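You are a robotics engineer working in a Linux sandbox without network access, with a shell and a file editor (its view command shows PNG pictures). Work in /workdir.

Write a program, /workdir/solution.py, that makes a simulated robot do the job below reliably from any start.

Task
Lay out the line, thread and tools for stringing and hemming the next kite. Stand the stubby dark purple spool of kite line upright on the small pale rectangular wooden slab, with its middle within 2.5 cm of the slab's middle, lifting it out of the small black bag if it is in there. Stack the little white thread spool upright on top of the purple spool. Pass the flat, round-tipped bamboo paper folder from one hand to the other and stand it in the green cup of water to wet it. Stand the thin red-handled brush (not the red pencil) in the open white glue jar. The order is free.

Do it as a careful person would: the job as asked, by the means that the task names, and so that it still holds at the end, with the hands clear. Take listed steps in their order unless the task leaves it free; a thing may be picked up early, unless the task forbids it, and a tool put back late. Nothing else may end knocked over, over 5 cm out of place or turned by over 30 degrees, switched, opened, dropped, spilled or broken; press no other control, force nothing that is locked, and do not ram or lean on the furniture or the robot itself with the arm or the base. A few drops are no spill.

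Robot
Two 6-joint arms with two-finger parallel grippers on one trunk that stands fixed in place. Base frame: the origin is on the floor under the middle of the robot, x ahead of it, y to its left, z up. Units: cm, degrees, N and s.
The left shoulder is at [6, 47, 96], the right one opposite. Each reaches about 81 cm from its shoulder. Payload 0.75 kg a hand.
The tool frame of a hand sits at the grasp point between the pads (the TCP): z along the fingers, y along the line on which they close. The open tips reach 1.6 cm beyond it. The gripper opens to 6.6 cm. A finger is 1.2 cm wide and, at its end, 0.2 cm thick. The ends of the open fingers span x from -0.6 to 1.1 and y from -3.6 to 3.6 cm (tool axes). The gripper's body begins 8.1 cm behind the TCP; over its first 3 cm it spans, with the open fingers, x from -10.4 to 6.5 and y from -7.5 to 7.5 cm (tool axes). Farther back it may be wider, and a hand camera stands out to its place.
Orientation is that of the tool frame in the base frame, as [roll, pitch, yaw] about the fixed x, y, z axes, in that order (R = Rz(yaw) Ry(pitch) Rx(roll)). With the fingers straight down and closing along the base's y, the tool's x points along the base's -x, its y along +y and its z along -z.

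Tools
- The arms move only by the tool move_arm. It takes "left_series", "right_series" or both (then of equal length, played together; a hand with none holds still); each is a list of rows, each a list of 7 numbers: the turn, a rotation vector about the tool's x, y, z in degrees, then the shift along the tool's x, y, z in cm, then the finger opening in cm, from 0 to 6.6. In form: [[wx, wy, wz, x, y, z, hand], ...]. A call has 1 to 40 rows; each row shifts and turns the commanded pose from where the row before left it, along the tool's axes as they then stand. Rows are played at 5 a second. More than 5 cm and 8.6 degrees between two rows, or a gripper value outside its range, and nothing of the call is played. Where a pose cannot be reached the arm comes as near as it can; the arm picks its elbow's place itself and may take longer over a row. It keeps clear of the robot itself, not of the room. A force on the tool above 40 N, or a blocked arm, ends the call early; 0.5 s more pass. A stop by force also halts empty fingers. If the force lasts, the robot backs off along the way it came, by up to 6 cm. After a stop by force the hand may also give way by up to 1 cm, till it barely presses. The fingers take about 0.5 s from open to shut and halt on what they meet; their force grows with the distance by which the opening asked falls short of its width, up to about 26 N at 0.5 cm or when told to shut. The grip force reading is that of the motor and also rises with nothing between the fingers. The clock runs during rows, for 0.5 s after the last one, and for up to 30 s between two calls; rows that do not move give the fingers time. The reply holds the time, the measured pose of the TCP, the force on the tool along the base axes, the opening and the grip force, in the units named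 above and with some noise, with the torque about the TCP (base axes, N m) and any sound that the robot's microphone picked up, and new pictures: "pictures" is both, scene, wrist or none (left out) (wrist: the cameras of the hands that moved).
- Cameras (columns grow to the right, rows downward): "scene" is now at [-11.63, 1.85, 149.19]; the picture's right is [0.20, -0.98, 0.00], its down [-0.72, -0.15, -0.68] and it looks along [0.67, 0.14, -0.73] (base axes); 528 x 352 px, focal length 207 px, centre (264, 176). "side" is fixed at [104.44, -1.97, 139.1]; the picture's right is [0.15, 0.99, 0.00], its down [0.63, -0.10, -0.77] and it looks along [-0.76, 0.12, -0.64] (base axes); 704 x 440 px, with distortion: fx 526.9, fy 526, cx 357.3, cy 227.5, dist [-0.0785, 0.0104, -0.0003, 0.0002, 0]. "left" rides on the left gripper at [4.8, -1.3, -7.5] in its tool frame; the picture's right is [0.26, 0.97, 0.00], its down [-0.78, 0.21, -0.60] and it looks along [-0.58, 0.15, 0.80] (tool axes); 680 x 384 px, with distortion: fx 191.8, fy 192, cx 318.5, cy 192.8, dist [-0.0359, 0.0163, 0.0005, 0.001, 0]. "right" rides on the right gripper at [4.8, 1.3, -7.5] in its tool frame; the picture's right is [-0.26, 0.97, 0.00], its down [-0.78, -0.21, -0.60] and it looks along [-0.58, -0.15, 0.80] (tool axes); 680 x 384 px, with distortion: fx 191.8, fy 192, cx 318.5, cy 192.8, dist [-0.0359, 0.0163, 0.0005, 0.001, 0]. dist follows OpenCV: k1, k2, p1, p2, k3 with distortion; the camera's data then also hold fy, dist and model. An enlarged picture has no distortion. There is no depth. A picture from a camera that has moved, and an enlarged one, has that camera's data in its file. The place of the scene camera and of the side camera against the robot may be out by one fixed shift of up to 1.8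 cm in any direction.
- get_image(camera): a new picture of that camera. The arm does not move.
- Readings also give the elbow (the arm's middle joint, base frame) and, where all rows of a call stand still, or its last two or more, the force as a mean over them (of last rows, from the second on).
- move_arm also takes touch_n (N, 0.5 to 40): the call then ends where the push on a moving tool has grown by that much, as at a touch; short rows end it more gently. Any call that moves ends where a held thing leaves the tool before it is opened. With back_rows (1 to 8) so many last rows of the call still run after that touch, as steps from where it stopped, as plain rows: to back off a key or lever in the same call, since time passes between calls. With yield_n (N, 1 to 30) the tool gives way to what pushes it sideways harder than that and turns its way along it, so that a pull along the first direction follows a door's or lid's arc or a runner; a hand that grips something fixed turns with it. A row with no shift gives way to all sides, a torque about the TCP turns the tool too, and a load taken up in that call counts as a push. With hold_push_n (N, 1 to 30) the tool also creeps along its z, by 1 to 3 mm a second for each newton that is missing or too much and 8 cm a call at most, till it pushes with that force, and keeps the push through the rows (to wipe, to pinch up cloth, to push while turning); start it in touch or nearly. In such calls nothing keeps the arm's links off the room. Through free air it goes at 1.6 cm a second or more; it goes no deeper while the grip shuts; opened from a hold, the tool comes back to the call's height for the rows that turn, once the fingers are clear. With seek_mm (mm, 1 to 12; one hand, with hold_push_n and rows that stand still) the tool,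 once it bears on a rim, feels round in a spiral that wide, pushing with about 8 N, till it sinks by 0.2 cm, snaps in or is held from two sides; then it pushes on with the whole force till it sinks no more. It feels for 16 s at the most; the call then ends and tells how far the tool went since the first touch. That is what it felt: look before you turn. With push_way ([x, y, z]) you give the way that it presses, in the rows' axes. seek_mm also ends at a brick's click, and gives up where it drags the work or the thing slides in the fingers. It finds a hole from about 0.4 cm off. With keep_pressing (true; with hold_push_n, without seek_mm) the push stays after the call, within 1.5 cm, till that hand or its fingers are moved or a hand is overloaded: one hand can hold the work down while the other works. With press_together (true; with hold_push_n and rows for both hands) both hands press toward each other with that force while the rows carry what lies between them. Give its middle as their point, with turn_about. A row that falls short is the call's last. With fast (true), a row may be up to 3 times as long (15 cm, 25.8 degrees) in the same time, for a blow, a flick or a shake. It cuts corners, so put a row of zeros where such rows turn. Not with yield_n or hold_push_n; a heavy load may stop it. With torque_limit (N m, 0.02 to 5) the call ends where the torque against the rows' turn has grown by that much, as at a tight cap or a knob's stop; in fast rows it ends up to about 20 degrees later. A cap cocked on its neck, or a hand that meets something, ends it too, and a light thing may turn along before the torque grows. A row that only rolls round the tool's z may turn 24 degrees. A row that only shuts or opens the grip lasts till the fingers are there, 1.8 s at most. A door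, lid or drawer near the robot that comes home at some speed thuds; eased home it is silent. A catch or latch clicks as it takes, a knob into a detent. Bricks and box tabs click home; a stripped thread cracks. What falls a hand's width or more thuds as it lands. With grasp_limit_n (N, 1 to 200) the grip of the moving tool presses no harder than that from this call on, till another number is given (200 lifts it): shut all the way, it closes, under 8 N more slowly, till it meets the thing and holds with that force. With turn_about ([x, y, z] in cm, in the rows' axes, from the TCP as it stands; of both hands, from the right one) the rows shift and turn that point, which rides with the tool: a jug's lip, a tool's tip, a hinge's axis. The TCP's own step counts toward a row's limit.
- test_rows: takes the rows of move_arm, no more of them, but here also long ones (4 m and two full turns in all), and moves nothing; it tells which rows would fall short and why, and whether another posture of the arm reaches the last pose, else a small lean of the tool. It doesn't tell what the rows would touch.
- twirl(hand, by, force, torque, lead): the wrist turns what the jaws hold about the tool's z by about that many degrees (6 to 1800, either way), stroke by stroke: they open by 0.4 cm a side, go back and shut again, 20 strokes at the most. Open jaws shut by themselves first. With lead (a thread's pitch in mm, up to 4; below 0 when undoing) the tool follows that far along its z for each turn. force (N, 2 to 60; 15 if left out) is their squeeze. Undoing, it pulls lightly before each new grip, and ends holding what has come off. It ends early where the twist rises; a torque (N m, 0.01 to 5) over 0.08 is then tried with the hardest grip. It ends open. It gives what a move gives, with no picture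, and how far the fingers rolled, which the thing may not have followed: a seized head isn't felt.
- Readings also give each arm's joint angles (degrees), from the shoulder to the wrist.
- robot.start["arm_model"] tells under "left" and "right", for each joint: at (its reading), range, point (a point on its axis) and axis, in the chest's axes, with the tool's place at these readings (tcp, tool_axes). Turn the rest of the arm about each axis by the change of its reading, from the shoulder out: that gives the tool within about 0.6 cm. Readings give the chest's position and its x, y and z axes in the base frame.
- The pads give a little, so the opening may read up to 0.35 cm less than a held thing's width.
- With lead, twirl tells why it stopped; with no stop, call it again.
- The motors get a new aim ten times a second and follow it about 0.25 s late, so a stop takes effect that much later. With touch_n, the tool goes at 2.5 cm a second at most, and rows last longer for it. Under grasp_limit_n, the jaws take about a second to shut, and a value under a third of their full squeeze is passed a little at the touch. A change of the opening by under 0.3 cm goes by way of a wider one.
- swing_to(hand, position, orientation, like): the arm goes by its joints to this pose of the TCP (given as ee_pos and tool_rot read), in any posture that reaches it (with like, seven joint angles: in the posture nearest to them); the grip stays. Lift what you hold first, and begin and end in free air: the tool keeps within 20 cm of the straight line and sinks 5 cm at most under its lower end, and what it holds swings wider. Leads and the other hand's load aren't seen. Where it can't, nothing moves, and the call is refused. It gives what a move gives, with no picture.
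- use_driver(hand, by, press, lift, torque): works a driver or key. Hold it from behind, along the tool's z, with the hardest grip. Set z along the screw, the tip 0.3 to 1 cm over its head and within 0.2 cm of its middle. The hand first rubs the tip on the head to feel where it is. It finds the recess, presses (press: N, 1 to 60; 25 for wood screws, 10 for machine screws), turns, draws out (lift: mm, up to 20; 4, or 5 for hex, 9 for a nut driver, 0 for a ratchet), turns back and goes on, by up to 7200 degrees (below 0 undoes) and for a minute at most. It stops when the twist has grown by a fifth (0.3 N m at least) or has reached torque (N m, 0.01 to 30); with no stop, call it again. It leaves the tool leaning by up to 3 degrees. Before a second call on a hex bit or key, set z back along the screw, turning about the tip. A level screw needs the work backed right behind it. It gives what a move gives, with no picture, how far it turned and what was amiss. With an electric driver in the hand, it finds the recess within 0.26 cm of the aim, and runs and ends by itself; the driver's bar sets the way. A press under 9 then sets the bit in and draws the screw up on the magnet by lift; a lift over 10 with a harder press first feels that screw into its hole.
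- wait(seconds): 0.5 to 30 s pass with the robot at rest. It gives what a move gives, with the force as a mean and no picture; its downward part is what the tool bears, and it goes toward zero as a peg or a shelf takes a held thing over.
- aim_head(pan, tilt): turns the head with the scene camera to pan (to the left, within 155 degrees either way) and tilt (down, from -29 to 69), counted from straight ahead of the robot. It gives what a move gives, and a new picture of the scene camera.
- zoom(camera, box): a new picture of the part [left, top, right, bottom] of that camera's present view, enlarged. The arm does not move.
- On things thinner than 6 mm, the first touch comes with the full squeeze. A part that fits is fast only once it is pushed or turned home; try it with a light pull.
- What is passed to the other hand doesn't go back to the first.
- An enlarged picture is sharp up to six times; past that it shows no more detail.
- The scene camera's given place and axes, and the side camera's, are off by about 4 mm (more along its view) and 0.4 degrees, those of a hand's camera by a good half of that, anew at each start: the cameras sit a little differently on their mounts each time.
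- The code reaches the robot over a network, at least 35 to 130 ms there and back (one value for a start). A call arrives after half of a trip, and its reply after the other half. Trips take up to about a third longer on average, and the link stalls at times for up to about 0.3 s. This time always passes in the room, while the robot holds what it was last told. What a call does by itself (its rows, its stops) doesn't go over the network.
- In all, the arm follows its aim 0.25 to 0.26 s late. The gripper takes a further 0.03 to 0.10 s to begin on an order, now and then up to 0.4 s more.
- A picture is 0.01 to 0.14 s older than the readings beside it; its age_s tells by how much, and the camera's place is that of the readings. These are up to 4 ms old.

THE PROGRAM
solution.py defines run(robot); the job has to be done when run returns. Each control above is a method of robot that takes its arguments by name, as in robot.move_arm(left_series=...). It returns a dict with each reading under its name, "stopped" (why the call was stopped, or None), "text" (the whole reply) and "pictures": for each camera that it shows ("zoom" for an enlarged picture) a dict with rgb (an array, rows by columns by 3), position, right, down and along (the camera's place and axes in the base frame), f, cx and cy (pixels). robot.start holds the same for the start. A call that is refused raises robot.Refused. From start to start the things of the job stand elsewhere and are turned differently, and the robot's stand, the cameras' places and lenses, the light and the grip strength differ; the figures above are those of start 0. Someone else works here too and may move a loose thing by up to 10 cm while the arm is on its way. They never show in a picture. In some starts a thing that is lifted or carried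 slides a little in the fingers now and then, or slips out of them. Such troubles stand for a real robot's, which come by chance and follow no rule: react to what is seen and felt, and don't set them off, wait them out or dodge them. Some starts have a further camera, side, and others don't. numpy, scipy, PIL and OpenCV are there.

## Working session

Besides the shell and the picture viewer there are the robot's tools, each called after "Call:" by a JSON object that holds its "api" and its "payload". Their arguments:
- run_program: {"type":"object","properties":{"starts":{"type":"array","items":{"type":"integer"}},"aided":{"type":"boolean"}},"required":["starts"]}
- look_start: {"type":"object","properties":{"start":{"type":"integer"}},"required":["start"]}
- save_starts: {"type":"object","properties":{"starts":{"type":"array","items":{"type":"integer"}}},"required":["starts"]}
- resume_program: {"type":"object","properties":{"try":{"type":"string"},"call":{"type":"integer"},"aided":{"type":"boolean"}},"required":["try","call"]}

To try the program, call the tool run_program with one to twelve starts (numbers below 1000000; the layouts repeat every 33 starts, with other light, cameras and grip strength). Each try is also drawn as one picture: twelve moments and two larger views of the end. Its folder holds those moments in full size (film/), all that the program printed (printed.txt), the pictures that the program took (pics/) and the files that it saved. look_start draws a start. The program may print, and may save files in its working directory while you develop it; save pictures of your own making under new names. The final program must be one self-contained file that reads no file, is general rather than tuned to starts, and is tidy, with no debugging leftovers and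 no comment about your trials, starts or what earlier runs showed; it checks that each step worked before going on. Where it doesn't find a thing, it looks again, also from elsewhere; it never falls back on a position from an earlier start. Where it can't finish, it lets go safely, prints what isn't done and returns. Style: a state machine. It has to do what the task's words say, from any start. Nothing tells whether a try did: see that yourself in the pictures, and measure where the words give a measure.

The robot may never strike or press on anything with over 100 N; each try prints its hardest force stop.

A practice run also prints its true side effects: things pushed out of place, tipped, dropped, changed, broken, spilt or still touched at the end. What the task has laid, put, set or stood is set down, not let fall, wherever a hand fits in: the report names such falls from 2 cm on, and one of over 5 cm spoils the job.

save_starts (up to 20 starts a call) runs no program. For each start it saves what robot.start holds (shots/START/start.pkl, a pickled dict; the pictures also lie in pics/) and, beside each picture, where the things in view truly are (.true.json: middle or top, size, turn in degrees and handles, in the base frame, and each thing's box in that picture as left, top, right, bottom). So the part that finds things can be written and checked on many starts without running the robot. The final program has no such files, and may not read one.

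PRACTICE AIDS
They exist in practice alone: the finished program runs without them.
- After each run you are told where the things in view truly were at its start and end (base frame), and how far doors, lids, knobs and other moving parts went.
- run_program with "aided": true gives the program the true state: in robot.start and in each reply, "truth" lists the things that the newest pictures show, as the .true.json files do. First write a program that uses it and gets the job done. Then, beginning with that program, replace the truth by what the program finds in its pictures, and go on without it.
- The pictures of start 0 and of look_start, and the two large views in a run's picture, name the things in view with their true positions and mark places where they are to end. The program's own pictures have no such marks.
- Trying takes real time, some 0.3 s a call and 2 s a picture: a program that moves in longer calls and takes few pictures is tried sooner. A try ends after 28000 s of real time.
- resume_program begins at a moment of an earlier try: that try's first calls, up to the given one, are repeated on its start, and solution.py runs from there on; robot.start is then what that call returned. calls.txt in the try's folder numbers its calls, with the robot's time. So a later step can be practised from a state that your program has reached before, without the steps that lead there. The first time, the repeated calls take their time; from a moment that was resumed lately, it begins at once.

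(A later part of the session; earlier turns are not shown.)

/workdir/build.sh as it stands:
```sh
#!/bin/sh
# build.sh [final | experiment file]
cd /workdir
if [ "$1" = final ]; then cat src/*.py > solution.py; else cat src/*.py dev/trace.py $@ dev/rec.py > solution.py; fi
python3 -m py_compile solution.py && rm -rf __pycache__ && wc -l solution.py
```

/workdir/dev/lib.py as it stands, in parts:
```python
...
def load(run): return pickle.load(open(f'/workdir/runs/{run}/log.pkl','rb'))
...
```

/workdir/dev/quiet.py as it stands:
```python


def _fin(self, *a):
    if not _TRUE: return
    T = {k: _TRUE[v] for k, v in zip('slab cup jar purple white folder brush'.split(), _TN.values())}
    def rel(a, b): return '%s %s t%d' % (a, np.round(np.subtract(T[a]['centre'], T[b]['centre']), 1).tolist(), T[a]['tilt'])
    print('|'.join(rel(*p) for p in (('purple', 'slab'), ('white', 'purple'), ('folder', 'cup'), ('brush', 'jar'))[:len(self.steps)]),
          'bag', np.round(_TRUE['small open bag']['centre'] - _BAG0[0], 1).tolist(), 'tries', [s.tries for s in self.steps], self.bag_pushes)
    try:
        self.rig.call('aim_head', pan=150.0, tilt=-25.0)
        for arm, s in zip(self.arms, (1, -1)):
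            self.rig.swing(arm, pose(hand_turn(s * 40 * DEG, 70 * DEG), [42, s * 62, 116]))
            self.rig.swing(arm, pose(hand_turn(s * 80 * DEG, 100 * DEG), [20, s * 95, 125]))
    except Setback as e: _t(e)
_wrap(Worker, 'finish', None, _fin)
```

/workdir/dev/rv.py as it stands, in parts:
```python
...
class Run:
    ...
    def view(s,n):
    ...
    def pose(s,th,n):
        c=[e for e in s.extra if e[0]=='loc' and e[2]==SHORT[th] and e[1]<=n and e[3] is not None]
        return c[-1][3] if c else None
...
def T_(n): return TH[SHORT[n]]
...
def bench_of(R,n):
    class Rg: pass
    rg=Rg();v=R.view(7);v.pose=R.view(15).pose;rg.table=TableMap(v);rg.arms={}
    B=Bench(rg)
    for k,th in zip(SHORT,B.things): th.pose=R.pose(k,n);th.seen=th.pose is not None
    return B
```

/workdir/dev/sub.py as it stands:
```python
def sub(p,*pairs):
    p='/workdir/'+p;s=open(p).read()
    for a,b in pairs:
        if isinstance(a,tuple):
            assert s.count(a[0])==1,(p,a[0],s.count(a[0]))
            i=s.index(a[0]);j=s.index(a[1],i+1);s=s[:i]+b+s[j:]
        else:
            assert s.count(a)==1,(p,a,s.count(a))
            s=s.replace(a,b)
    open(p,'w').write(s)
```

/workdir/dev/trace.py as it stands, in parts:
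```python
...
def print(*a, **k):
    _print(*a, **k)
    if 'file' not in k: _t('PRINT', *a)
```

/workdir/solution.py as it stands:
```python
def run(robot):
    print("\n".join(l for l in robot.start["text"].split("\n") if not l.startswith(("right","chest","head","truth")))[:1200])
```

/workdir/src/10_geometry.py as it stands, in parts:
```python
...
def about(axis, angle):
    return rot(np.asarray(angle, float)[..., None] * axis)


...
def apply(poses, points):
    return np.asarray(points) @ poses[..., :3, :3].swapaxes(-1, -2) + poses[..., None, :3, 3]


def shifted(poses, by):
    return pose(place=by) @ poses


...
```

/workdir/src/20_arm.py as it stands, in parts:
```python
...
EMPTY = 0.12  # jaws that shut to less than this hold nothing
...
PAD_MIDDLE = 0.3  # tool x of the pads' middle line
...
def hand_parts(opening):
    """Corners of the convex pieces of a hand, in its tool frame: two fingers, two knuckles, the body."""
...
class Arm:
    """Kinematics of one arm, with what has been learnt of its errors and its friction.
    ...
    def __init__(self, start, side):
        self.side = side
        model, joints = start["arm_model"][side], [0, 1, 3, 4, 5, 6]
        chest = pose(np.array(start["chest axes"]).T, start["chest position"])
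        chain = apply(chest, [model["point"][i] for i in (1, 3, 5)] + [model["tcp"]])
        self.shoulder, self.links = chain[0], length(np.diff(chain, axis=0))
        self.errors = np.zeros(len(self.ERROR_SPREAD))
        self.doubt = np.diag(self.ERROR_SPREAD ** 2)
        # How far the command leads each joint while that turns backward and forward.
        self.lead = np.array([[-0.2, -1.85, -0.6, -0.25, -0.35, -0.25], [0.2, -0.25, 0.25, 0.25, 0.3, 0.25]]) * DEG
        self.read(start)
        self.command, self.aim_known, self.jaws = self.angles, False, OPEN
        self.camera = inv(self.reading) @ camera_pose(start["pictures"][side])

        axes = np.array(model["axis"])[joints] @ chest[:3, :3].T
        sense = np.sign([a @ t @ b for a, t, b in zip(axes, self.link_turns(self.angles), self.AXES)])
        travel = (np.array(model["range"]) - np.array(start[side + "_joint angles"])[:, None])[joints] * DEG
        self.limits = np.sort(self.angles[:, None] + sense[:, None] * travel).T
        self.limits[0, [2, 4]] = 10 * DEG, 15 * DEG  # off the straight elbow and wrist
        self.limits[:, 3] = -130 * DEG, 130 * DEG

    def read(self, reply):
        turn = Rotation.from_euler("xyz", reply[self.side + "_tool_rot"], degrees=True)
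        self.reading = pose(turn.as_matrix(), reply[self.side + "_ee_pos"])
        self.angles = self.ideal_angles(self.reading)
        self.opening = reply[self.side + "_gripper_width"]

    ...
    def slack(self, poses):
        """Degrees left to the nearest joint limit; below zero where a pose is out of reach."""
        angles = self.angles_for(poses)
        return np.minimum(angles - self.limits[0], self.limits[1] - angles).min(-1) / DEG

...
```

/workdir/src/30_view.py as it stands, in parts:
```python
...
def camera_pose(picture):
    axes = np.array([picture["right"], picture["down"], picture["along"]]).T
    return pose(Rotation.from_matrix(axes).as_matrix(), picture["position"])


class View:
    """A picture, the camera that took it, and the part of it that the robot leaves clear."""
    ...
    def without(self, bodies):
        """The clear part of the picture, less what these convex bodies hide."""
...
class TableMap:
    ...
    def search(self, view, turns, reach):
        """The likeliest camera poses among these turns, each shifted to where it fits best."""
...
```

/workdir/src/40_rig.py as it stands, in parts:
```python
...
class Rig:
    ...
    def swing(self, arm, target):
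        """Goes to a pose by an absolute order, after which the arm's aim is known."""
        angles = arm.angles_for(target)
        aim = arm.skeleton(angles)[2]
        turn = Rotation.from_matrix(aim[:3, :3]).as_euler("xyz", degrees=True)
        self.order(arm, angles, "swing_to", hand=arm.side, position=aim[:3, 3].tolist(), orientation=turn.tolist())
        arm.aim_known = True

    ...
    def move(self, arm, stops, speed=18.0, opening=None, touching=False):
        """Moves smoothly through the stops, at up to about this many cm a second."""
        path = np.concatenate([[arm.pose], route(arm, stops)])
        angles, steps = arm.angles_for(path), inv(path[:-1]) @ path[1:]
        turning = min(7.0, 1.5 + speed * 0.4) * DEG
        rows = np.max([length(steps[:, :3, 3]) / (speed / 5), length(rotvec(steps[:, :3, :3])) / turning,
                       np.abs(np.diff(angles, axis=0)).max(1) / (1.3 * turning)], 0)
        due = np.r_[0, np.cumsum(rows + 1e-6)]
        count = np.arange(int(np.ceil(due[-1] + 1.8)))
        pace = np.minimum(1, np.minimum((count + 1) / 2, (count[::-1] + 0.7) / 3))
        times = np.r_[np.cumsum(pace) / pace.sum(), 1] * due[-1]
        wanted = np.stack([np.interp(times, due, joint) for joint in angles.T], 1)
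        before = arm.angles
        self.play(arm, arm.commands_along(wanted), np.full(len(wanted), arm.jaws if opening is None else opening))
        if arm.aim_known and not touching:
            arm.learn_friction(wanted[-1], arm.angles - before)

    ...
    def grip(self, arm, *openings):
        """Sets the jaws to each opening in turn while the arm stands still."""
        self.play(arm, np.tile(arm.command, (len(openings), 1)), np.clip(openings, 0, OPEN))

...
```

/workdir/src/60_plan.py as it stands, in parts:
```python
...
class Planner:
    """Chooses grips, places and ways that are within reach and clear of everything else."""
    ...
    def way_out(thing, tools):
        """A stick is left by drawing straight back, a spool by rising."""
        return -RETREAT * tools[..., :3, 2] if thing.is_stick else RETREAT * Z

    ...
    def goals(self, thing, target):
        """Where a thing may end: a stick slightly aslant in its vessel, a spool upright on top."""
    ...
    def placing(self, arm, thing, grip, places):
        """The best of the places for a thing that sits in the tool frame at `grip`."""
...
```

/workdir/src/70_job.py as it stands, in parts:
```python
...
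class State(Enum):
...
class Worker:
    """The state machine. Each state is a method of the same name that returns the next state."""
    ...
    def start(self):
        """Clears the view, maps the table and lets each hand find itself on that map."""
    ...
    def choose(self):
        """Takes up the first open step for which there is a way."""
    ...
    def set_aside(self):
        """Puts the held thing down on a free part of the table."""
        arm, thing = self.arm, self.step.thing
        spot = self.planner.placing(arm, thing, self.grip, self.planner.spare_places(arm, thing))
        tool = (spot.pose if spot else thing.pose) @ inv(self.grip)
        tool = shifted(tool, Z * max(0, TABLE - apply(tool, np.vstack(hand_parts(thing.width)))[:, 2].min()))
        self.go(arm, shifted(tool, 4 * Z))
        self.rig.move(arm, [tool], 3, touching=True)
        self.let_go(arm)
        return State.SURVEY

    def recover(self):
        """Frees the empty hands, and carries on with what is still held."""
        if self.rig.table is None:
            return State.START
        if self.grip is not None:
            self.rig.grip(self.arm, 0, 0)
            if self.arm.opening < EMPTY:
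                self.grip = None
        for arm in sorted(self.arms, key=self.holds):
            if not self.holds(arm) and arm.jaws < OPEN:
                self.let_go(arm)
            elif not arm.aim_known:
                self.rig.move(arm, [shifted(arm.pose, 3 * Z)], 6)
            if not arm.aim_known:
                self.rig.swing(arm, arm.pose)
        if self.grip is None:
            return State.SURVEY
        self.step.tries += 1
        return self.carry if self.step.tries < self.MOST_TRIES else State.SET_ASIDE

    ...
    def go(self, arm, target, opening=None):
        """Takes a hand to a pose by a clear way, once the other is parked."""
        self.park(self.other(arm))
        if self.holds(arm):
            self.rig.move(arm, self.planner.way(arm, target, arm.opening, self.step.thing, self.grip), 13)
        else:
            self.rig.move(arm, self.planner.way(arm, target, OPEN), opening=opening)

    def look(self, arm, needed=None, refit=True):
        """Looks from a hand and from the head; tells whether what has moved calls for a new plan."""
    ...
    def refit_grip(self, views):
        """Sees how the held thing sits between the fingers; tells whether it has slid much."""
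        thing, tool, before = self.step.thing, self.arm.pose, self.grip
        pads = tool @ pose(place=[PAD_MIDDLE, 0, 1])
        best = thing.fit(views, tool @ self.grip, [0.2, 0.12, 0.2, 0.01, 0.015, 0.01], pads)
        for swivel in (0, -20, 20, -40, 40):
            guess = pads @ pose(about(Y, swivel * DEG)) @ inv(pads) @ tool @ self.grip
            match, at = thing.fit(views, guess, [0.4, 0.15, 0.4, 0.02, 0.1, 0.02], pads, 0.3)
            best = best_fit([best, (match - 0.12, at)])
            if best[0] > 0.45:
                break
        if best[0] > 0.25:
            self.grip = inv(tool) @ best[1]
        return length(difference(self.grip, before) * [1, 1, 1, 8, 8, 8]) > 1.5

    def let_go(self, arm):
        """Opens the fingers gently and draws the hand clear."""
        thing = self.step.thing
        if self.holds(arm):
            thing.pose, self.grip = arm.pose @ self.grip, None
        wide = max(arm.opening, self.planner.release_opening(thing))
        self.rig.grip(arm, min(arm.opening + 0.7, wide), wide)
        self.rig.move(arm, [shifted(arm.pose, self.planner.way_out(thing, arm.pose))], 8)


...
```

```bash
cd /workdir && cat dev/rv.py; cat dev/rec.py; cat runs/020_start405/pics/043_left.json; cat runs/020_start405/pics/044_zoom.json; head -60 runs/021_start405/trace.txt | cut -c1-220; sed -n 718,886p keep/final_020.py
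```

```text
"""views and poses recorded in a run"""
exec(open('/workdir/dev/lib.py').read())
TH={t.name:t for t in make_things()}
SHORT=dict(zip(['slab','cup','jar','purple','white','folder','brush'],TH))
class Run:
    def __init__(s,name):
        name=sorted(glob.glob(f'/workdir/runs/*{name}'))[-1].split('/')[-1]
        s.start,s.log,s.extra=load(name);s.name=name;s.cache={}
        s.vinfo={e[1]:e for e in s.extra if e[0]=='view'}
    def view(s,n):
        if n in s.cache: return s.cache[n]
        _,_,P,clear,wood,shape=s.vinfo[n];name,k,r=s.log[n-1]
        pic=list(r['pictures'].values())[0]
        if pic['rgb'].shape!=shape:
            t=[s.log[i][2]['pictures']['zoom'] for i in range(n-4,n)]
            pic=dict(t[0],rgb=stitch([stitch([a['rgb'] for a in row],1) for row in (t[:2],t[2:])],0))
        v=View(pic,P);v.clear=np.float32(np.unpackbits(clear)[:shape[0]*shape[1]].reshape(shape[:2]));v.wood=wood;v.cam=k['camera']
        s.cache[n]=v;return v
    def pose(s,th,n):
        c=[e for e in s.extra if e[0]=='loc' and e[2]==SHORT[th] and e[1]<=n and e[3] is not None]
        return c[-1][3] if c else None
    def truth(s,th,n):
        for _,_,r in s.log[:n][::-1]+[(0,0,s.start)]:
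            if not isinstance(r,str):
                for t in r.get('truth',[]):
                    if t['name']==TN[th]: return t
def draw(th,view,at,half,out=260,dots=True,label=None,centre=None):
    im,M=crop(view,at[:3,3] if centre is None else centre,half,out,gamma=.8);nearer=[]
    if dots:
      for part in sorted(th.parts,key=lambda part:view.pixel_size(apply(at,part[0]).mean(0))):
        e=Edge(view,at,part,nearer);nearer.append(e)
        for p in view.project(apply(at,e.points)): cv2.circle(im,tuple(np.int32((M@np.r_[p,1])*16).tolist()),14,(0,255,0),-1,cv2.LINE_AA,4)
    if label: cv2.putText(im,str(label),(3,14),0,.45,(0,255,255),1,cv2.LINE_AA)
    return im
def T_(n): return TH[SHORT[n]]
def calls(R,state,thing):
    """call ranges of the states in the trace"""
    L=[l for l in open(f'/workdir/runs/{R.name}/trace.txt') if ' == ' in l]+['9999 == END']
    return [(int(a.split()[0]),int(b.split()[0])) for a,b in zip(L,L[1:]) if state in a and SHORT[thing] in a]
def views_in(R,a,b): return [n for n in sorted(R.vinfo) if a<n<=b]
def bench_of(R,n):
    class Rg: pass
    rg=Rg();v=R.view(7);v.pose=R.view(15).pose;rg.table=TableMap(v);rg.arms={}
    B=Bench(rg)
    for k,th in zip(SHORT,B.things): th.pose=R.pose(k,n);th.seen=th.pose is not None
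    return B


# ---- development recorder
import pickle as _pickle, time as _time, traceback as _tb
class _Rec:
    def __init__(s, robot):
        s._r = robot; s.start = robot.start; s.Refused = robot.Refused; s.log = []
    def __getattr__(s, name):
        def f(**k):
            try: r = getattr(s._r, name)(**k)
            except s.Refused as e:
                s.log.append((name, k, str(e))); raise
            s.log.append((name, k, r)); return r
        return f
_run = run
def run(robot):
    rec = _Rec(robot)
    try: _run(rec)
    except Exception: print(_tb.format_exc())
    _pickle.dump((robot.start, rec.log, globals().get('_EXTRA')), open('log.pkl', 'wb'))
{"position": [57.31, 22.5, 101.65], "right": [-0.9588, 0.1384, 0.2479], "down": [-0.0228, 0.8328, -0.5531], "along": [-0.283, -0.536, -0.7954], "f": 191.8, "cx": 318.5, "cy": 192.8, "fy": 192.0, "dist": [-0.0359, 0.0163, 0.0005, 0.001, 0], "model": "radial", "age_s": 0.042}{"position": [-12.23, 0.0, 148.16], "right": [-0.0003, -1.0, 0.0], "down": [-0.8069, 0.0003, -0.5906], "along": [0.5906, -0.0002, -0.8069], "f": 978.3, "cx": 453.9, "cy": 352.0, "age_s": 0.017}  0 == START None None cpu 1
  7   loc slab True 0.96 [39.61 -5.62 72.25] ax[0.00 0.00 1.00] 
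  9 == SURVEY None None cpu 5
 10   learn left [-1.17 -0.23 -0.34  1.25  2.36  0.10] res 0.01 sd 0.11
 11   learn right [-1.29 -0.66 -0.79 -4.86 -0.92  5.13] res 0.09 sd 0.44
 15   loc slab True 0.95 [39.51 -5.62 72.25] ax[0.00 0.00 1.00] d0.10
 15   loc cup True 0.82 [47.59 31.10 76.05] ax[0.00 0.00 1.00] 
 15   loc glue jar True 0.75 [53.21 17.59 76.40] ax[0.00 0.00 1.00] 
 15   loc purple spool True 0.63 [ 56.28 -20.59  73.80] ax[0.00 0.00 1.00] 
 15   loc white spool True 0.85 [26.86 -3.87 73.95] ax[0.00 0.00 1.00] 
 15   loc paper folder True 0.80 [ 36.91 -22.96  72.13] ax[-0.94 -0.33  0.00] 
 15   loc brush True 0.83 [32.13 12.32 72.15] ax[-0.97  0.23  0.00] 
 15   bag [ 54.67 -18.57  74.30] [0.00 0.00 0.00]
 15 == SEARCH None None cpu 13
 16   move left 1 [46.00 24.00 96.00] tilt 0 head -110 err [-0.01 -0.07 -0.11] slack 48 
 17   learn left [-0.08  0.03  0.17 -0.26 -0.20  0.12] res 0.03 sd 0.15
 18   move left 1 [40.00 12.00 95.00] tilt 5 head 0 err [-0.11  0.07 -0.16] slack 40 
 19   learn left [ 0.14 -0.20  0.02  0.33 -0.21  0.00] res 0.02 sd 0.09
 20   move left 1 [ 38.00  42.00 100.00] tilt 20 head -75 err [-0.11  0.02  0.06] slack 55 
 21   move right 1 [38.00 -8.00 94.00] tilt 5 head 0 err [-0.05 -0.08 -0.18] slack 35 
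 22   learn right [-0.42  0.20  0.39  0.84 -0.31 -0.18] res 0.01 sd 0.19
 23   move right 1 [ 54.00 -18.00  94.00] tilt 5 head 60 err [-0.16 -0.19 -0.09] slack 22 
 24   learn right [-0.20  0.07 -0.09 -0.10 -0.21 -0.16] res 0.09 sd 0.41
 24 == CHOOSE None None cpu 14
 24   plan brush left 1.93 tilt 8 head -13 hold 2.4
 24   plan brush right inf 
 24 == PICK brush left cpu 15
 25   move right 1 [ 42.00 -37.00 100.00] tilt 20 head 70 err [ 0.12 -0.02 -0.11] slack 54 
 26   move left 1 [29.81 12.86 80.50] tilt 8 head -13 err [-0.06 -0.09  0.16] slack 24 
 27   learn left [-0.02  0.10  0.08 -0.09  0.03 -0.09] res 0.02 sd 0.07
 28   loc brush True 0.87 [31.95 12.34 72.15] ax[-0.97  0.23  0.00] d0.18
 29   move left 1 [29.63 12.89 75.41] tilt 8 head -13 err [-0.03  0.03 -0.02] slack 17 
 30   learn left [-0.01 -0.00 -0.01  0.01 -0.01 -0.01] res 0.01 sd 0.12
 31   loc brush True 0.67 [38.91  6.11 72.15] ax[-0.94  0.34  0.00] d9.34
 31 == CHOOSE brush left cpu 17
 31   plan brush left 1.47 tilt 8 head 160 hold 4.5
 31   plan brush right inf 
 31 == PICK brush left cpu 18
 32   move left 3 [34.70  7.63 80.42] tilt 8 head 160 err [ 0.09  0.25 -0.23] slack 32 
 33   learn left [-0.02 -0.02 -0.06  0.13 -0.09  0.05] res 0.09 sd 0.16
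 34   loc brush True 0.87 [38.95  6.15 72.15] ax[-0.94  0.34  0.00] d0.06
 35   move left 1 [34.73  7.65 75.31] tilt 8 head 160 err [-0.04  0.13 -0.21] slack 25 
 36   learn left [ 0.01  0.02 -0.02 -0.07  0.01  0.04] res 0.14 sd 0.24
 37   loc brush True 0.67 [38.80  6.28 72.15] ax[-0.94  0.34  0.00] d0.20
 38   move left 2 [34.59  7.82 73.42] tilt 8 head 160 err [ 0.18 -0.13  0.01] slack 23 
 39   grip left 0.56
 40   move left 1 [34.77  7.66 76.43] tilt 8 head 160 err [-0.21  0.30 -0.70] slack 27 HELD [ 0.19  0.18 -0.09] 1/3
 40 == PLACE brush left cpu 19
 41   move left 3 [52.88 16.25 96.45] tilt 71 head -83 err [ 0.03  0.18 -0.04] slack 37 HELD [-0.07  0.03  0.18] 79/79
 43   refit 0.65 [-0.04  0.08  0.21 -0.03  0.53 -0.00] w 0.56 HELD [-0.03 -0.05 -0.04] 78/79
 43   loc glue jar True 0.72 [53.09 17.55 76.40] ax[0.00 0.00 1.00] d0.13
 44   move left 2 [52.62 16.59 92.07] tilt 72 head -84 err [ 0.04  0.19 -0.13] slack 31 HELD [-0.09 -0.01 -0.03] 79/80
 47   move left 1 [52.62 16.83 85.48] tilt 72 head -84 err [ 0.07  0.11 -0.05] slack 26 HELD [-0.10  0.07 -0.04] 79/80
 48   grip left 2.79
 49   move left 1 [50.81 23.29 87.57] tilt 72 head -83 err [-0.20  0.06 -0.26] slack 30 
 49 == SURVEY brush left cpu 20
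 50   move left 1 [ 38.00  42.00 100.00] tilt 20 head -75 err [-0.17  0.27  0.24] slack 55 
 51   learn left [ 0.04 -0.02  0.01  0.05 -0.04 -0.14] res 0.02 sd 0.13
 52   learn right [ 0.08 -0.07 -0.06  0.03  0.06  0.05] res 0.21 sd 0.37
 56   loc slab True 0.95 [39.50 -5.62 72.25] ax[0.00 0.00 1.00] d0.01
# ---------------------------------------------------------------- the things

class Edge:
    """The outline of one convex part of a thing in one view, less what nearer parts hide."""

    def __init__(self, view, at, part, nearer):
        corners, self.colour, weight = part
        self.view, self.pixel = view, view.pixel_size(at[:3, 3])
        pixels = view.project(apply(at, corners))
        order = cv2.convexHull(pixels, returnPoints=False)[:, 0]
        self.hull, loop = pixels[order], corners[np.r_[order, order[0]]]
        run = np.r_[0, np.cumsum(length(np.diff(loop, axis=0)))]
        count = int(np.clip(run[-1] * 2, 10, 44))
        marks = (np.arange(count) + 0.5) * run[-1] / count
        points, ahead = [np.stack([np.interp(marks + step, run, c) for c in loop.T], 1) for step in (-0.03, 0.03)]
        shown = [all(cv2.pointPolygonTest(edge.hull, pixel.tolist(), True) < -1 for edge in nearer)
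                 for pixel in view.project(apply(at, points))]
        self.points, self.ahead = np.float32(points[shown]), np.float32(ahead[shown])
        girth = cv2.arcLength(self.hull, True) * self.pixel + 1e-6
        breadth = 2 * cv2.contourArea(self.hull) * self.pixel ** 2 / girth
        self.weight = weight * np.clip(breadth / 0.4, 0.01, 1) * min(girth, run[-1]) / count / max(self.pixel, 0.06)

    def evidence(self, poses, softness):
        """For each pose: how much of the outline the view confirms, and how much it could show."""
        pixels, ahead = [self.view.project(apply(np.float32(poses), p)) for p in (self.points, self.ahead)]
        along = np.moveaxis(ahead - pixels, -1, 0)
        x, y = along / (np.hypot(*along) + 1e-6)
        edges = sample(self.view.edges(softness / self.pixel), pixels)
        seen = np.tanh(np.maximum(edges[..., 0] * (x * x - y * y) + edges[..., 1] * 2 * x * y, -0.3))
        inward = np.stack([-y, x], -1) * max(2, 0.8 * softness / self.pixel)
        if self.colour:
            inside, outside = sample(self.view.mask(self.colour), np.array([pixels + inward, pixels - inward]))
            seen = (seen - 0.6 * outside * np.clip(1 - 2 * seen, 0, 1)) * (0.2 + 0.8 * inside)
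        clear = sample(self.view.clear, pixels) * (1 - 0.8 * sample(self.view.mask("black"), pixels + inward))
        return self.weight * np.array([(seen * clear).sum(-1), clear.sum(-1)])


class Shape:
    """Convex parts, each as (corners, colour, weight), that can be fitted to pictures.

    The doubt counts against matches that rest on a short outline.
    """

    def __init__(self, parts, doubt=0):
        self.parts, self.doubt = parts, doubt
        self.corners = np.vstack([corners for corners, _, _ in parts])
        self.half = np.abs(self.corners).max(0)

    def matcher(self, views, at):
        """A function that tells, from 0 to 1, how well poses near this one fit the views."""
        edges, whole = [], 0
        for view in views:
            nearer = []
            for part in sorted(self.parts, key=lambda part: view.pixel_size(apply(at, part[0]).mean(0))):
                nearer.append(Edge(view, at, part, nearer))
            edges += [edge for edge in nearer if len(edge.points)]
            whole = max(whole, sum(edge.weight * len(edge.points) for edge in nearer))

        def match(poses, softness=0, credit=0):
            confirmed, shown = sum(edge.evidence(poses, softness) for edge in edges)
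            hidden = 0.35 * np.maximum(whole - shown, 0)
            return (confirmed + credit * hidden) / (shown + hidden + self.doubt)

        return match

    def fit(self, views, guess, spread, pivot=None, softness=0.2):
        """The best match near a guess, and its pose. The spread is along and about the pivot's axes."""
        pivot = pose(place=guess[:3, 3]) if pivot is None else pivot
        match, best = self.matcher(views, guess), np.zeros(6)

        def moved(steps):
            return pivot @ pose(rot((steps * spread)[..., 3:]), (steps * spread)[..., :3]) @ inv(pivot) @ guess

        for soft, reach, rounds in ((softness, 1, 3), (0, 0.3, 4)):
            best = best + climb(lambda e: match(moved(best + e), soft) - 0.004 * ((best + e) ** 2).sum(-1),
                                reach * (np.array(spread) > 0), rounds)
        return float(match(moved(best))), moved(best)

    def best_of(self, views, stacks, spread, sifting=1):
        """The best fit from among stacks of similar poses, which the first few views sift."""
        trials, guesses = [], []
        for poses in filter(len, stacks):
            scores = self.matcher(views[:sifting], poses[len(poses) // 2])(poses, 0.25)
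            trials += [(scores[i], poses[i]) for i in np.argsort(-scores)[:60]]
        for _, trial in sorted(trials, key=lambda entry: -entry[0])[:800]:
            apart = [length((trial - guess)[:3, 2:].T) @ [1, 1 if len(guesses) < 4 else 0.2] for guess in guesses]
            if len(guesses) < 8 and min(apart, default=2) > 1.3:
                guesses.append(trial)
        return best_fit(self.fit(views, guess, spread) for guess in guesses)


def best_fit(fits):
    return max(fits, key=lambda fit: fit[0], default=(0, None))


class Thing(Shape):
    """A thing of the job. Its frame is at its middle, with z up when it stands.

    Each way in which it can rest is given as its turns, and as (point, colour) pairs that a
    place must show to be worth trying. A match under `least` does not count as finding it.
    """

    def __init__(self, name, least, parts, rests):
        super().__init__(parts)
        self.name, self.least, self.rests = name, least, rests
        self.body = filled(self.corners)
        self.width = 2 * self.corners[self.corners[:, 2] > 0, 1].max()
        self.is_stick = self.half[2] > 5 * self.half[1]
        self.sliding = [0.3, 0.3, 0, 0, 0, 0.3 / self.half.max()]
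        self.pose, self.seen = None, False

    @property
    def place(self):
        return self.pose[:3, 3]

    @property
    def top(self):
        return self.place + Z * self.half[2]

    @property
    def stands(self):
        return abs(self.pose[2, 2]) > 0.6

    def resting(self, view, ground):
        """Stacks of poses in which it might rest on these points, by the colours in a view."""
        for turns, probes in self.rests:
            for turn in turns:
                places = ground - Z * (self.corners @ turn[2]).min()
                for point, colour in probes:
                    places = places[sample(view.mask(colour), view.project(places + turn @ point)) > 0.2]
                if self.is_stick:  # off the slab, its colour must end at both of its sides somewhere
                    sides = apply(pose(turn, places), lattice([0], [-2.2, 2.2], [-4, 0, 4]))
                    beside = sample(view.mask(colour), view.project(sides)).reshape(-1, 2, 3)
                    places = places[(beside.max(1).min(1) < 0.2) | (places[:, 2] > TABLE + 0.8)]
                yield pose(turn, places)

    def leaning(self, vessel):
        """Stacks of poses in which it might lean on a vessel's rim from within."""
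        for toward, spin in zip(*combinations(circle(30), circle(30)[:6])):
            veer, lean, inset = combinations(np.arange(-12, 13, 6) * DEG, np.arange(14, 43, 4) * DEG, [0.5, 1, 1.5])
            turns = rot(level(toward + veer + 90 * DEG) * lean[:, None]) @ about(Z, spin)
            yield self.sunk(vessel, turns, vessel.half[0] - inset, 0.5)

    def sunk(self, vessel, turns, offset, foot):
        """Poses that cross a vessel's mouth this far off its middle, with the foot this high."""
        axis = turns[..., 2]
        inside = (2 * vessel.half[2] - foot) / axis[:, 2:]
        return pose(turns, vessel.top + level(bearing(axis)) * offset[:, None] + axis * (self.half[2] - inside))

    def upper_end(self):
        """The part that shows above a vessel; glue and glare leave nothing of its colour to go by."""
        end = self.corners[self.corners[:, 2] > 2]
        return Shape([(np.vstack([end, end * [1, 1, 0.2]]), None, 1)], doubt=50)


def turned(*profile):
    """Corners of a round body, from its (radius, z) pairs."""
    return np.vstack([level(circle(9)) * radius + Z * z for radius, z in profile])


def lying(headings):
    return about(Z, headings) @ about(Y, 90 * DEG)


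def spool(name, least, flange, waist, hole, height, colour, end_colour):
    parts = [(turned((waist, -height / 2), (waist, height / 2)), colour, 0.7)]
    for end in (-height / 2, height / 2):
        parts += [(turned((flange, end)), end_colour, 1), (turned((hole, end * 1.001)), None, 1.4)]
    return Thing(name, least, parts, [([np.eye(3)], [(0.6 * flange * X + height / 2 * Z, end_colour)]),
```

```bash
cd /workdir && ./build.sh final && cat dev/lib.py | head -30; cat > dev/tswivel.py <<'E'
exec(open('/workdir/dev/rv.py').read())
import json,time
from PIL import Image
R=Run('021_start405')
def pic(f):
    d=json.load(open(f+'.json'));d['rgb']=np.array(Image.open(f+'.png').convert('RGB'));return d
hp,zp=pic('runs/020_start405/pics/043_left'),pic('runs/020_start405/pics/044_zoom')
arm=Arm(R.start,'left')
# the same correction as in the traced run, at nearly the same pose
h0=R.view(42);z0=R.view(43)
raw=camera_pose(R.log[41][2]['pictures']['left'])
print(raw[:3,3],hp['position'],raw[:3,2],hp['along'])
hv=View(hp,camera_pose(hp)@inv(raw)@h0.pose);hv.wood=h0.wood
zraw=camera_pose(R.log[42][2]['pictures']['zoom'])
zv=View(zp,shifted(camera_pose(zp),z0.pose[:3,3]-zraw[:3,3]));zv.wood=z0.wood
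tool=hv.pose@inv(arm.camera)
parts=[apply(tool,p) for p in hand_parts(.55)]
hv.clear=hv.without(parts[:4]);zv.clear=zv.without(parts)
th=T_('brush')
pads=tool@pose(place=[PAD_MIDDLE,0,1])
for hold in (2.5,4):
  for sw in range(-180,180,20):
    g=pads@pose(about(Y,sw*DEG))@pose(about(Y,90*DEG))@pose(place=-hold*Z)
    t=time.time();m,at=th.fit([zv,hv],g,[0.4,0.15,0.4,0.02,0.1,0.02],pads,0.3)
    print(hold,sw,round(m,2),np.round((inv(pads)@at)[:3,2],2),round(time.time()-t,2))
E
python dev/tswivel.py
```

```text
1672 solution.py
"""dev helpers: loads src into this namespace and replays logs"""
import glob,pickle,sys,time,os
sys.path.insert(0,'/workdir/dev')
from mont import mont
for _f in sorted(glob.glob('/workdir/src/*.py')): exec(compile(open(_f).read(),_f,'exec'))
np.set_printoptions(precision=2,suppress=True,linewidth=200,sign=' ',floatmode='fixed')
def load(run): return pickle.load(open(f'/workdir/runs/{run}/log.pkl','rb'))
def bgr(rgb): return np.ascontiguousarray(np.uint8(np.clip(rgb,0,255))[...,::-1])
def crop(view,point,half,out=300,im=None,gamma=1):
    c=view.project(np.array(point,float));h=half/view.pixel_size(np.array(point,float));k=out/2/h
    M=np.float32([[k,0,out/2-k*c[0]],[0,k,out/2-k*c[1]]])
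    im=bgr(255*(np.clip(view.rgb,0,255)/255)**gamma) if im is None else im
    return cv2.warpAffine(im,M,(out,out),flags=cv2.INTER_CUBIC),M
class Fake:
    class Refused(Exception):pass
    def __init__(s,start,log): s.start=start;s.log=log;s.i=0
    def __getattr__(s,name):
        def f(**k):
            n,_,r=s.log[s.i][:3];s.i+=1
            assert n==name,(n,name,s.i)
            if isinstance(r,str): raise s.Refused(r)
            return r
        return f
def truths(start,log):
    T={}
    for r in [start]+[l[2] for l in log]:
        if not isinstance(r,str):
            for t in r.get('truth',[]): T.setdefault(t['name'],t)
    return T
def ds(s):
[ 50.82  25.25  94.54] [57.31, 22.5, 101.65] [ 0.40 -0.87  0.31] [-0.283, -0.536, -0.7954]
2.5 -180 0.11 [-0.92 -0.01 -0.39] 0.12
2.5 -160 0.1 [-0.91  0.03  0.41] 0.02
2.5 -140 0.09 [-0.68  0.01  0.73] 0.03
2.5 -120 0.07 [-0.27 -0.01  0.96] 0.02
2.5 -100 0.35 [ 0.14  0.01  0.99] 0.02
2.5 -80 0.51 [ 0.25  0.00  0.97] 0.02
2.5 -60 0.36 [ 0.48 -0.02  0.88] 0.02
2.5 -40 0.35 [ 0.69 -0.04  0.72] 0.02
2.5 -20 0.37 [ 0.71 -0.04  0.70] 0.02
2.5 0 0.14 [ 0.93 -0.05  0.36] 0.02
2.5 20 -0.03 [ 0.92 -0.01 -0.40] 0.02
2.5 40 0.01 [ 0.72 -0.03 -0.69] 0.02
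2.5 60 0.0 [ 0.31  0.02 -0.95] 0.02
2.5 80 0.27 [-0.08 -0.01 -1.00] 0.02
2.5 100 0.48 [-0.26  0.00 -0.96] 0.02
2.5 120 0.28 [-0.48  0.01 -0.88] 0.02
2.5 140 0.27 [-0.51  0.02 -0.86] 0.02
2.5 160 0.2 [-0.92  0.02 -0.40] 0.02
4 -180 0.13 [-0.92 -0.01 -0.40] 0.02
4 -160 0.11 [-0.89  0.05  0.45] 0.02
4 -140 0.04 [-0.59 -0.00  0.81] 0.03
4 -120 0.06 [-0.31 -0.01  0.95] 0.03
4 -100 0.31 [ 0.06  0.02  1.00] 0.02
4 -80 0.32 [ 0.14  0.01  0.99] 0.02
4 -60 0.33 [ 0.41 -0.02  0.91] 0.02
4 -40 0.29 [ 0.66 -0.05  0.75] 0.02
4 -20 0.31 [ 0.69 -0.05  0.72] 0.02
4 0 0.16 [ 0.92 -0.05  0.38] 0.02
4 20 -0.03 [ 0.94 -0.05 -0.33] 0.02
4 40 -0.03 [ 0.70 -0.03 -0.72] 0.02
4 60 0.11 [ 0.06 -0.03 -1.00] 0.02
4 80 0.35 [-0.14 -0.02 -0.99] 0.02
4 100 0.5 [-0.25  0.01 -0.97] 0.02
4 120 0.33 [-0.44  0.01 -0.90] 0.02
4 140 0.34 [-0.47  0.02 -0.88] 0.02
4 160 0.19 [-0.91  0.00 -0.41] 0.02
```

```bash
cd /workdir && ls runs/*/trace.txt | wc -l; grep -l "== SET_ASIDE" runs/*/trace.txt; python - <<'E'
import glob,re
import numpy as np
for f in sorted(glob.glob('runs/0[012]*/trace.txt')):
    st=''
    for l in open(f):
        if ' == ' in l: st=' '.join(l.split()[2:5])
        m=re.search(r'refit (\S+) \[([^\]]*)\]',l)
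        if m:
            v=np.array(m.group(2).split(),float)
            if len(v)==6 and (np.abs(v[3:]).max()>8 or np.abs(v[:3]).max()>1): print(f.split('/')[1],st,l.strip()[:130])
E
```

```text
92
runs/008_start112/trace.txt
runs/016_start287/trace.txt
008_start103 PLACE brush left 108   refit 0.48 [ 0.49 -0.03  0.62 -0.66  9.16 -0.24] w 0.57
013_start270 PLACE brush left 37   refit 0.61 [ 0.56  0.01  2.77  0.63 47.73 -0.75] w 0.54 HELD [ 0.07 -0.21  0.12] 54/126
019_start320 PLACE brush left 37   refit 0.65 [-0.01  0.09  1.12 -0.19  4.91  0.90] w 0.55 HELD [ 0.63 -0.01 -0.39] 83/87
019_start321 PLACE brush left 38   refit 0.61 [ 1.94  0.13  1.76  0.55 27.53 -0.48] w 0.56 HELD [-0.03 -0.15 -0.34] 71/107
```

```bash
cd /workdir && python - <<'E'
exec(open('dev/sub.py').read())
sub('src/20_arm.py',('''        self.limits = np.sort(self.angles[:, None] + sense[:, None] * travel).T
''','''        self.end_stops = np.sort(self.angles[:, None] + sense[:, None] * travel).T
        self.limits = self.end_stops.copy()
'''))
sub('src/40_rig.py',('''        wanted = np.stack([np.interp(times, due, joint) for joint in angles.T], 1)
''','''        wanted = np.stack([np.interp(times, due, joint) for joint in angles.T], 1)
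        wanted = np.clip(wanted, arm.end_stops[0] + DEG, arm.end_stops[1] - DEG)
'''))
sub('src/70_job.py',('''        for swivel in (0, -20, 20, -40, 40):
            guess = pads @ pose(about(Y, swivel * DEG)) @ inv(pads) @ tool @ self.grip
''','''        drooping = np.sign(PAD_MIDDLE - self.grip[0, 3])  # its weight swings it away from the palm
        for swivel in (0, 20, -20, 40, -40, 60, 80):
            guess = pads @ pose(about(Y, drooping * swivel * DEG)) @ inv(pads) @ tool @ self.grip
'''),
('''        self.go(arm, shifted(tool, 4 * Z))
''','''        self.go(arm, shifted(tool, 4 * Z))
        if self.look(arm):
            return self.carry
'''),
('''        try:
            if self.grip is not None:
                self.set_aside()
''','''        self.new_plans = self.MOST_NEW_PLANS
        try:
            if self.grip is not None and self.arm.opening > EMPTY:
                self.set_aside()
'''),
('''        self.rig.move(arm, [shifted(arm.pose, self.planner.way_out(thing, arm.pose))], 8)
''','''        clear = shifted(arm.pose, self.planner.way_out(thing, arm.pose))
        self.rig.move(arm, [clear if arm.slack(clear) > 0 else shifted(arm.pose, RETREAT * Z)], 8)
'''))
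E
cat > /tmp/t.py <<'E'
exec(open('/workdir/dev/rv.py').read())
R=Run('021_start405')
for s in SIDES:
    a=Arm(R.start,s);print(a.end_stops/DEG, a.angles/DEG)
print(R.start['arm_model']['left']['range'])
B=bench_of(R,43);B.bag.place=None
arm=Arm(R.start,'left')
B.rig.head=R.start['pictures']['scene'];B.rig.arms={'left':arm}
P=Planner(B)
pads=pose(place=[PAD_MIDDLE,0,1])
for sw in range(0,360,15):
    g=pads@pose(about(Y,sw*DEG))@pose(place=-4*Z)
    c=P.placing(arm,B.brush,g,P.goals(B.brush,B.jar))
    print(sw,g[:3,3],round(float(c.cost),2))
E
python /tmp/t.py; grep -n "def obstacles" -A22 src/50_things.py
```

```text
[[-175.01 -182.72   -9.24 -174.94 -105.02 -175.12]
 [ 174.99   -8.72  166.76  175.06  125.98  174.88]] [-51.71 -62.52  69.46   0.06  83.78 -51.72]
[[-174.97 -182.81   -9.23 -174.98 -104.98 -174.95]
 [ 175.03   -8.81  166.77  175.02  126.02  175.05]] [-44.37 -76.41  75.07   0.02  93.32 -44.35]
[[-175.0, 175.0], [-104.0, 70.0], [0.0, 0.0], [2.0, 178.0], [-175.0, 175.0], [-105.0, 126.0], [-175.0, 175.0]]
0 [ 0.30  0.00 -3.00] inf
15 [-0.74  0.00 -2.86] inf
30 [-1.70  0.00 -2.46] inf
45 [-2.53  0.00 -1.83] inf
60 [-3.16  0.00 -1.00] inf
75 [-3.56  0.00 -0.04] 2.32
90 [-3.70  0.00  1.00] 1.51
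105 [-3.56  0.00  2.04] 1.09
120 [-3.16  0.00  3.00] 0.79
135 [-2.53  0.00  3.83] 0.5
150 [-1.70  0.00  4.46] 0.39
165 [-0.74  0.00  4.86] 0.34
180 [ 0.30  0.00  5.00] 0.32
195 [ 1.34  0.00  4.86] 0.34
210 [ 2.30  0.00  4.46] 0.39
225 [ 3.13  0.00  3.83] 0.51
240 [ 3.76  0.00  3.00] 0.66
255 [ 4.16  0.00  2.04] 0.84
270 [ 4.30  0.00  1.00] 1.43
285 [ 4.16  0.00 -0.04] 2.18
300 [ 3.76  0.00 -1.00] 4.13
315 [ 3.13  0.00 -1.83] inf
330 [ 2.30  0.00 -2.46] inf
345 [ 1.34  0.00 -2.86] inf
340:    def obstacles(self, ignored=None, with_bag=True):
341-        """Points to keep the hands off: the things, the bag and the robot's own stand."""
342-        points = [apply(thing.pose, thing.body) for thing in self.things
343-                  if thing.pose is not None and thing is not ignored]
344-        if with_bag and self.bag.rim is not None:
345-            points += [self.bag.rim, self.bag.rim + Bag.WAIST * Z]
346-        for arm in self.rig.arms.values():
347-            points += [arm.plate(np.linspace(0, 1.2, 24), [PLATE_FRONT]),
348-                       arm.shoulder + arm.offset + turned((9, -9), (8, -4), (8, 1))[::3]]
349-        return np.vstack(points)
350-
351-
```

```bash
cd /workdir && cat dev/exp_resume.py; cat dev/trace.py | head -70
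```

```text
_init0 = Worker.__init__
def _i3(self, r):
    r.start['pictures'] = {c: r.get_image(camera=c)['pictures'][c] for c in ('scene', 'left', 'right')}; _N[0] += 3
    _init0(self, r)
Worker.__init__ = _i3


# ---- development trace
import time as _time
_TR = [open('trace.txt', 'w', buffering=1)]
_N = [0]; _LAST = [0]; _EXTRA = []
np.set_printoptions(precision=2, suppress=True, linewidth=200, floatmode='fixed')
def _t(*a): print('%3d' % _N[0], *a, file=_TR[0])
def _wrap(cls, name, before=None, after=None):
    f = getattr(cls, name)
    def g(self, *a, **k):
        m = before(self, *a, **k) if before else None
        r = f(self, *a, **k)
        if after: after(self, r, m, *a, **k)
        return r
    setattr(cls, name, g)
def _count(self, *a, **k): _N[0] += 1
_TRUE = {}; _W = [None]; _FR = []; _BAG0 = []
_TN = dict(zip(['slab', 'cup', 'glue jar', 'purple spool', 'white spool', 'paper folder', 'brush'], ['dye sample board', 'rinse cup', 'glue jar', 'line spool', 'thread spool', 'bamboo paper folder', 'glue brush']))
def _true(th):
    if not _FR:
        ok = [t for t in _W[0].bench.things if t.seen and _TN[t.name] in _TRUE and length(t.place - _TRUE[_TN[t.name]]['centre']) < 3.5]
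        _FR.append(np.polyfit([complex(*_TRUE[_TN[t.name]]['centre'][:2]) for t in ok], [complex(*t.place[:2]) for t in ok], 1))
    t = _TRUE[_TN[th.name]]; c = np.polyval(_FR[0], complex(*t['centre'][:2]))
    return np.array([c.real, c.imag, t['centre'][2]]), t
def _held():
    w = _W[0]
    if not _TRUE or w is None or not w.bench.slab.seen: return ''
    _true(w.bench.slab); b = _TRUE.get('small open bag'); o = ''
    if b:
        if not _BAG0: _BAG0.append(np.array(b['centre']))
        if length(b['centre'] - _BAG0[-1]) > .25: _BAG0.append(np.array(b['centre'])); o = ' BAG %s' % (b['centre'] - _BAG0[0])
    if w.grip is None: return o
    th = w.step.thing; P = w.arm.pose @ w.grip; c, t = _true(th)
    a = (np.arcsin if th.is_stick else np.arccos)(min(1, abs(P[2, 2]))) / DEG
    return 'HELD %s %.0f/%d' % ((c - P[:3, 3]) @ w.arm.pose[:3, :3], a, t['tilt']) + o
_wrap(Worker, '__init__', lambda self, r: _W.__setitem__(0, self))
def _called(self, r, m, c, **k):
    for t in r.get('truth', []): _TRUE[t['name']] = t
    if r.get('stopped'): _t('STOP', r['stopped'])
    for l in r.get('text', '').split('\n'):
        if 'sound' in l.lower() or 'heard' in l.lower(): _t('SOUND', l[:150])
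_wrap(Rig, 'call', _count, _called)
for _s in State: _wrap(Worker, _s.name.lower(), lambda self, n=_s.name: _t('==', n, self.step and self.step.thing.name, self.arm and self.arm.side, 'cpu %.0f' % _time.process_time()))
_bf = best_fit
def best_fit(f):
    r = _bf(f); _LAST[0] = r[0]; return r
def _desc(P): return '%s ax%s' % (P[:3, 3], P[:3, 2])
_wrap(Bench, 'locate', lambda self, th, *a, **k: th.pose, lambda self, r, m, th, views, *a, **k: (
    _t('  loc', th.name, r, '%.2f' % _LAST[0], _desc(th.pose) if r else '', 'd%.2f' % length(th.place - m[:3, 3]) if r and m is not None else ''),
    _EXTRA.append(('loc', _N[0], th.name, th.pose, _LAST[0]))))
_wrap(Worker, 'refit_grip', lambda self, v: self.grip, lambda self, r, m, v: (
    _t('  refit %.2f' % _LAST[0], difference(self.grip, m) * [1, 1, 1, 57, 57, 57], 'w', self.arm.opening, _held()), _EXTRA.append(('refit', _N[0], self.step.thing.name, self.arm.pose, m, self.grip, _true(self.step.thing) if _TRUE else None)),
    _EXTRA.append(('loc', _N[0], self.step.thing.name, self.arm.pose @ self.grip, _LAST[0]))))
_wrap(Arm, 'learn', lambda self, *a: self.pose, lambda self, r, m, c, cov: _t('  learn', self.side, difference(self.pose, m) * [1, 1, 1, 57, 57, 57], 'res %.2f sd %.2f' % (length(difference(c @ inv(self.camera), self.pose)[:3]), np.sqrt(np.trace(cov[:3, :3])))))
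def _ht(P): return 'tilt %.0f head %.0f' % (np.arccos(min(1, -P[2, 2])) / DEG, bearing(-P[:3, 0] + P[:3, 2] * 0) / DEG)
_wrap(Rig, 'move', None, lambda self, r, m, arm, stops, *a, **k: _t('  move', arm.side, len(stops), stops[-1][:3, 3], _ht(stops[-1]), 'err', difference(arm.pose, stops[-1])[:3], 'slack %.0f' % arm.slack(arm.pose), _held()))
_wrap(Rig, 'grip', None, lambda self, r, m, arm, *o: _t('  grip', arm.side, arm.opening))
_wrap(Planner, 'picking', None, lambda self, r, m, arm, th, *a: _t('  plan', th.name, arm.side, '%.2f' % r.cost, (_ht(r.pose) + ' hold %.1f' % (inv(th.pose) @ r.pose)[2, 3]) if r else ''))
_wrap(Bag, 'locate', None, lambda self, r, *a: _t('  bag', self.place, self.rim is not None and self.place - self.home))
_wrap(Bag, 'stirred', None, lambda self, r, m, a, b: _t('  stirred', r, dilate(erode(a * b < -0.08, 1), 1).sum() * .16, _TRUE and _TRUE['small open bag']['centre'] - _BAG0[0]))
_wrap(Planner, 'poking', None, lambda self, r, m, arm, *a: _t('  poke', arm.side, '%.2f' % r.cost, _ht(r.pose) if r else ''))
def _viewed(self, v, m, *a, **k): _EXTRA.append(('view', _N[0], v.pose, np.packbits(v.clear > .5), v.wood, v.rgb.shape))
_wrap(Rig, 'hand_view', None, _viewed); _wrap(Rig, 'scene_view', None, _viewed)
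_print = print
def print(*a, **k):
    _print(*a, **k)
    if 'file' not in k: _t('PRINT', *a)
```

```bash
cd /workdir && cat > dev/exp_swivel.py <<'E'

# resumes 020_start405 at call 34 (brush just lifted), with the map and calibration of the traced run of that start
import pickle as _pk
class _Fake:
    class Refused(Exception): pass
    def __init__(s, start, log): s.start = start; s.log = log; s.i = 0
    def __getattr__(s, name):
        def f(**k):
            n, _, r = s.log[s.i][:3]; s.i += 1
            assert n == name, (n, name, s.i)
            return r
        return f
_init0, _start0 = Worker.__init__, Worker.start
def _i3(self, r):
    st, log, _ = _pk.load(open('/workdir/runs/021_start405/log.pkl', 'rb'))
    _init0(self, _Fake(st, log)); _start0(self); self.search(); self.choose()
    self.rig.robot = r
    for arm in self.arms:
        arm.read(r.start)
    self.grip = inv(self.grasp) @ self.step.thing.pose
    self.arm.jaws = 0
    for arm in self.arms: self.rig.swing(arm, arm.pose)
Worker.__init__ = _i3
Worker.start = lambda self: State.PLACE
E
./build.sh dev/exp_swivel.py dev/quiet.py
```

```text
1806 solution.py
```

Call:
{"api": "resume_program", "payload": {"try": "020_start405", "call": 35, "aided": true}}

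```text
start 405: the program ran to its end; ended at 416 s after 191 calls; force stops 0; side effects: rinse cup tipped; spilled 190 ml or g; rinse cup was pushed out of place; something was spilt; picture: runs/025_start405/film.png
truly, at the start (base frame, cm): line spool middle [57.5, -20.1, 73.8], turned -34.0 degrees; dye sample board middle [40.6, -5.2, 72.2], turned 16.0 degrees; thread spool middle [27.9, -3.5, 73.9], turned -84.0 degrees; bamboo paper folder middle [38.0, -22.5, 72.1], turned 20.0 degrees; rinse cup middle [48.5, 31.4, 76.1], turned -34.0 degrees; glue brush middle [33.1, 12.7, 72.1], turned -13.0 degrees; glue jar middle [54.2, 18.0, 76.4], turned -118.0 degrees; paper offcut middle [54.0, -3.7, 72.0], its own corners [[51.8, 0.2, 71.8], [52.8, -5.0, 72.2], [55.7, -8.0, 71.8], [54.9, 2.4, 71.8]], 100% lying open; paper offcut middle [57.2, -0.3, 71.9], its own corners [[55.0, 2.7, 71.8], [51.9, 0.4, 71.8], [60.8, -3.6, 71.8], [60.5, -0.3, 71.8]], 100% lying open; paper offcut middle [60.2, 3.0, 71.9], its own corners [[58.2, 4.3, 72.3], [58.5, 0.6, 71.9], [61.7, -0.5, 71.8], [61.8, 5.4, 71.8]], 100% lying open; paper offcut middle [53.5, -10.8, 72.0], its own corners [[49.9, -9.4, 71.8], [51.0, -12.0, 71.8], [54.4, -12.3, 72.1], [56.8, -9.5, 71.8]], 100% lying open; paper offcut middle [57.3, -8.5, 72.0], its own corners [[55.2, -7.7, 71.9], [55.7, -8.7, 71.9], [59.5, -10.0, 71.8], [58.1, -7.8, 71.8]], 100% lying open; paper offcut middle [59.7, -6.4, 72.0], its own corners [[59.2, -3.9, 71.8], [58.3, -8.0, 71.8], [60.8, -7.3, 72.0], [60.9, -5.3, 71.8]], 100% lying open
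truly, at the end (base frame, cm): line spool middle [39.0, 1.3, 74.7], turned 57.0 degrees; dye sample board middle [39.0, 1.5, 72.2], turned 16.0 degrees; thread spool middle [39.1, 1.2, 78.8], turned -173.0 degrees; bamboo paper folder middle [51.2, 34.7, 72.9], turned -119.0 degrees; rinse cup middle [31.7, 42.7, 75.3], turned 137.0 degrees; glue brush middle [54.4, 16.2, 80.5], turned 96.0 degrees; glue jar middle [54.2, 18.0, 76.4], turned -118.0 degrees
Setback: the left arm fell short: stopped in row 28 (left hand): the held thing left the tool; the commanded pose is now the measured one
All done.
purple [0.0, -0.2, 2.5] t0|white [0.1, -0.1, 4.1] t0|folder [19.5, -8.0, -2.4] t90|brush [0.2, -1.8, 4.1] t107 bag [0.3, -0.4, 0.0] tries [1, 1, 1, 1] 0
```

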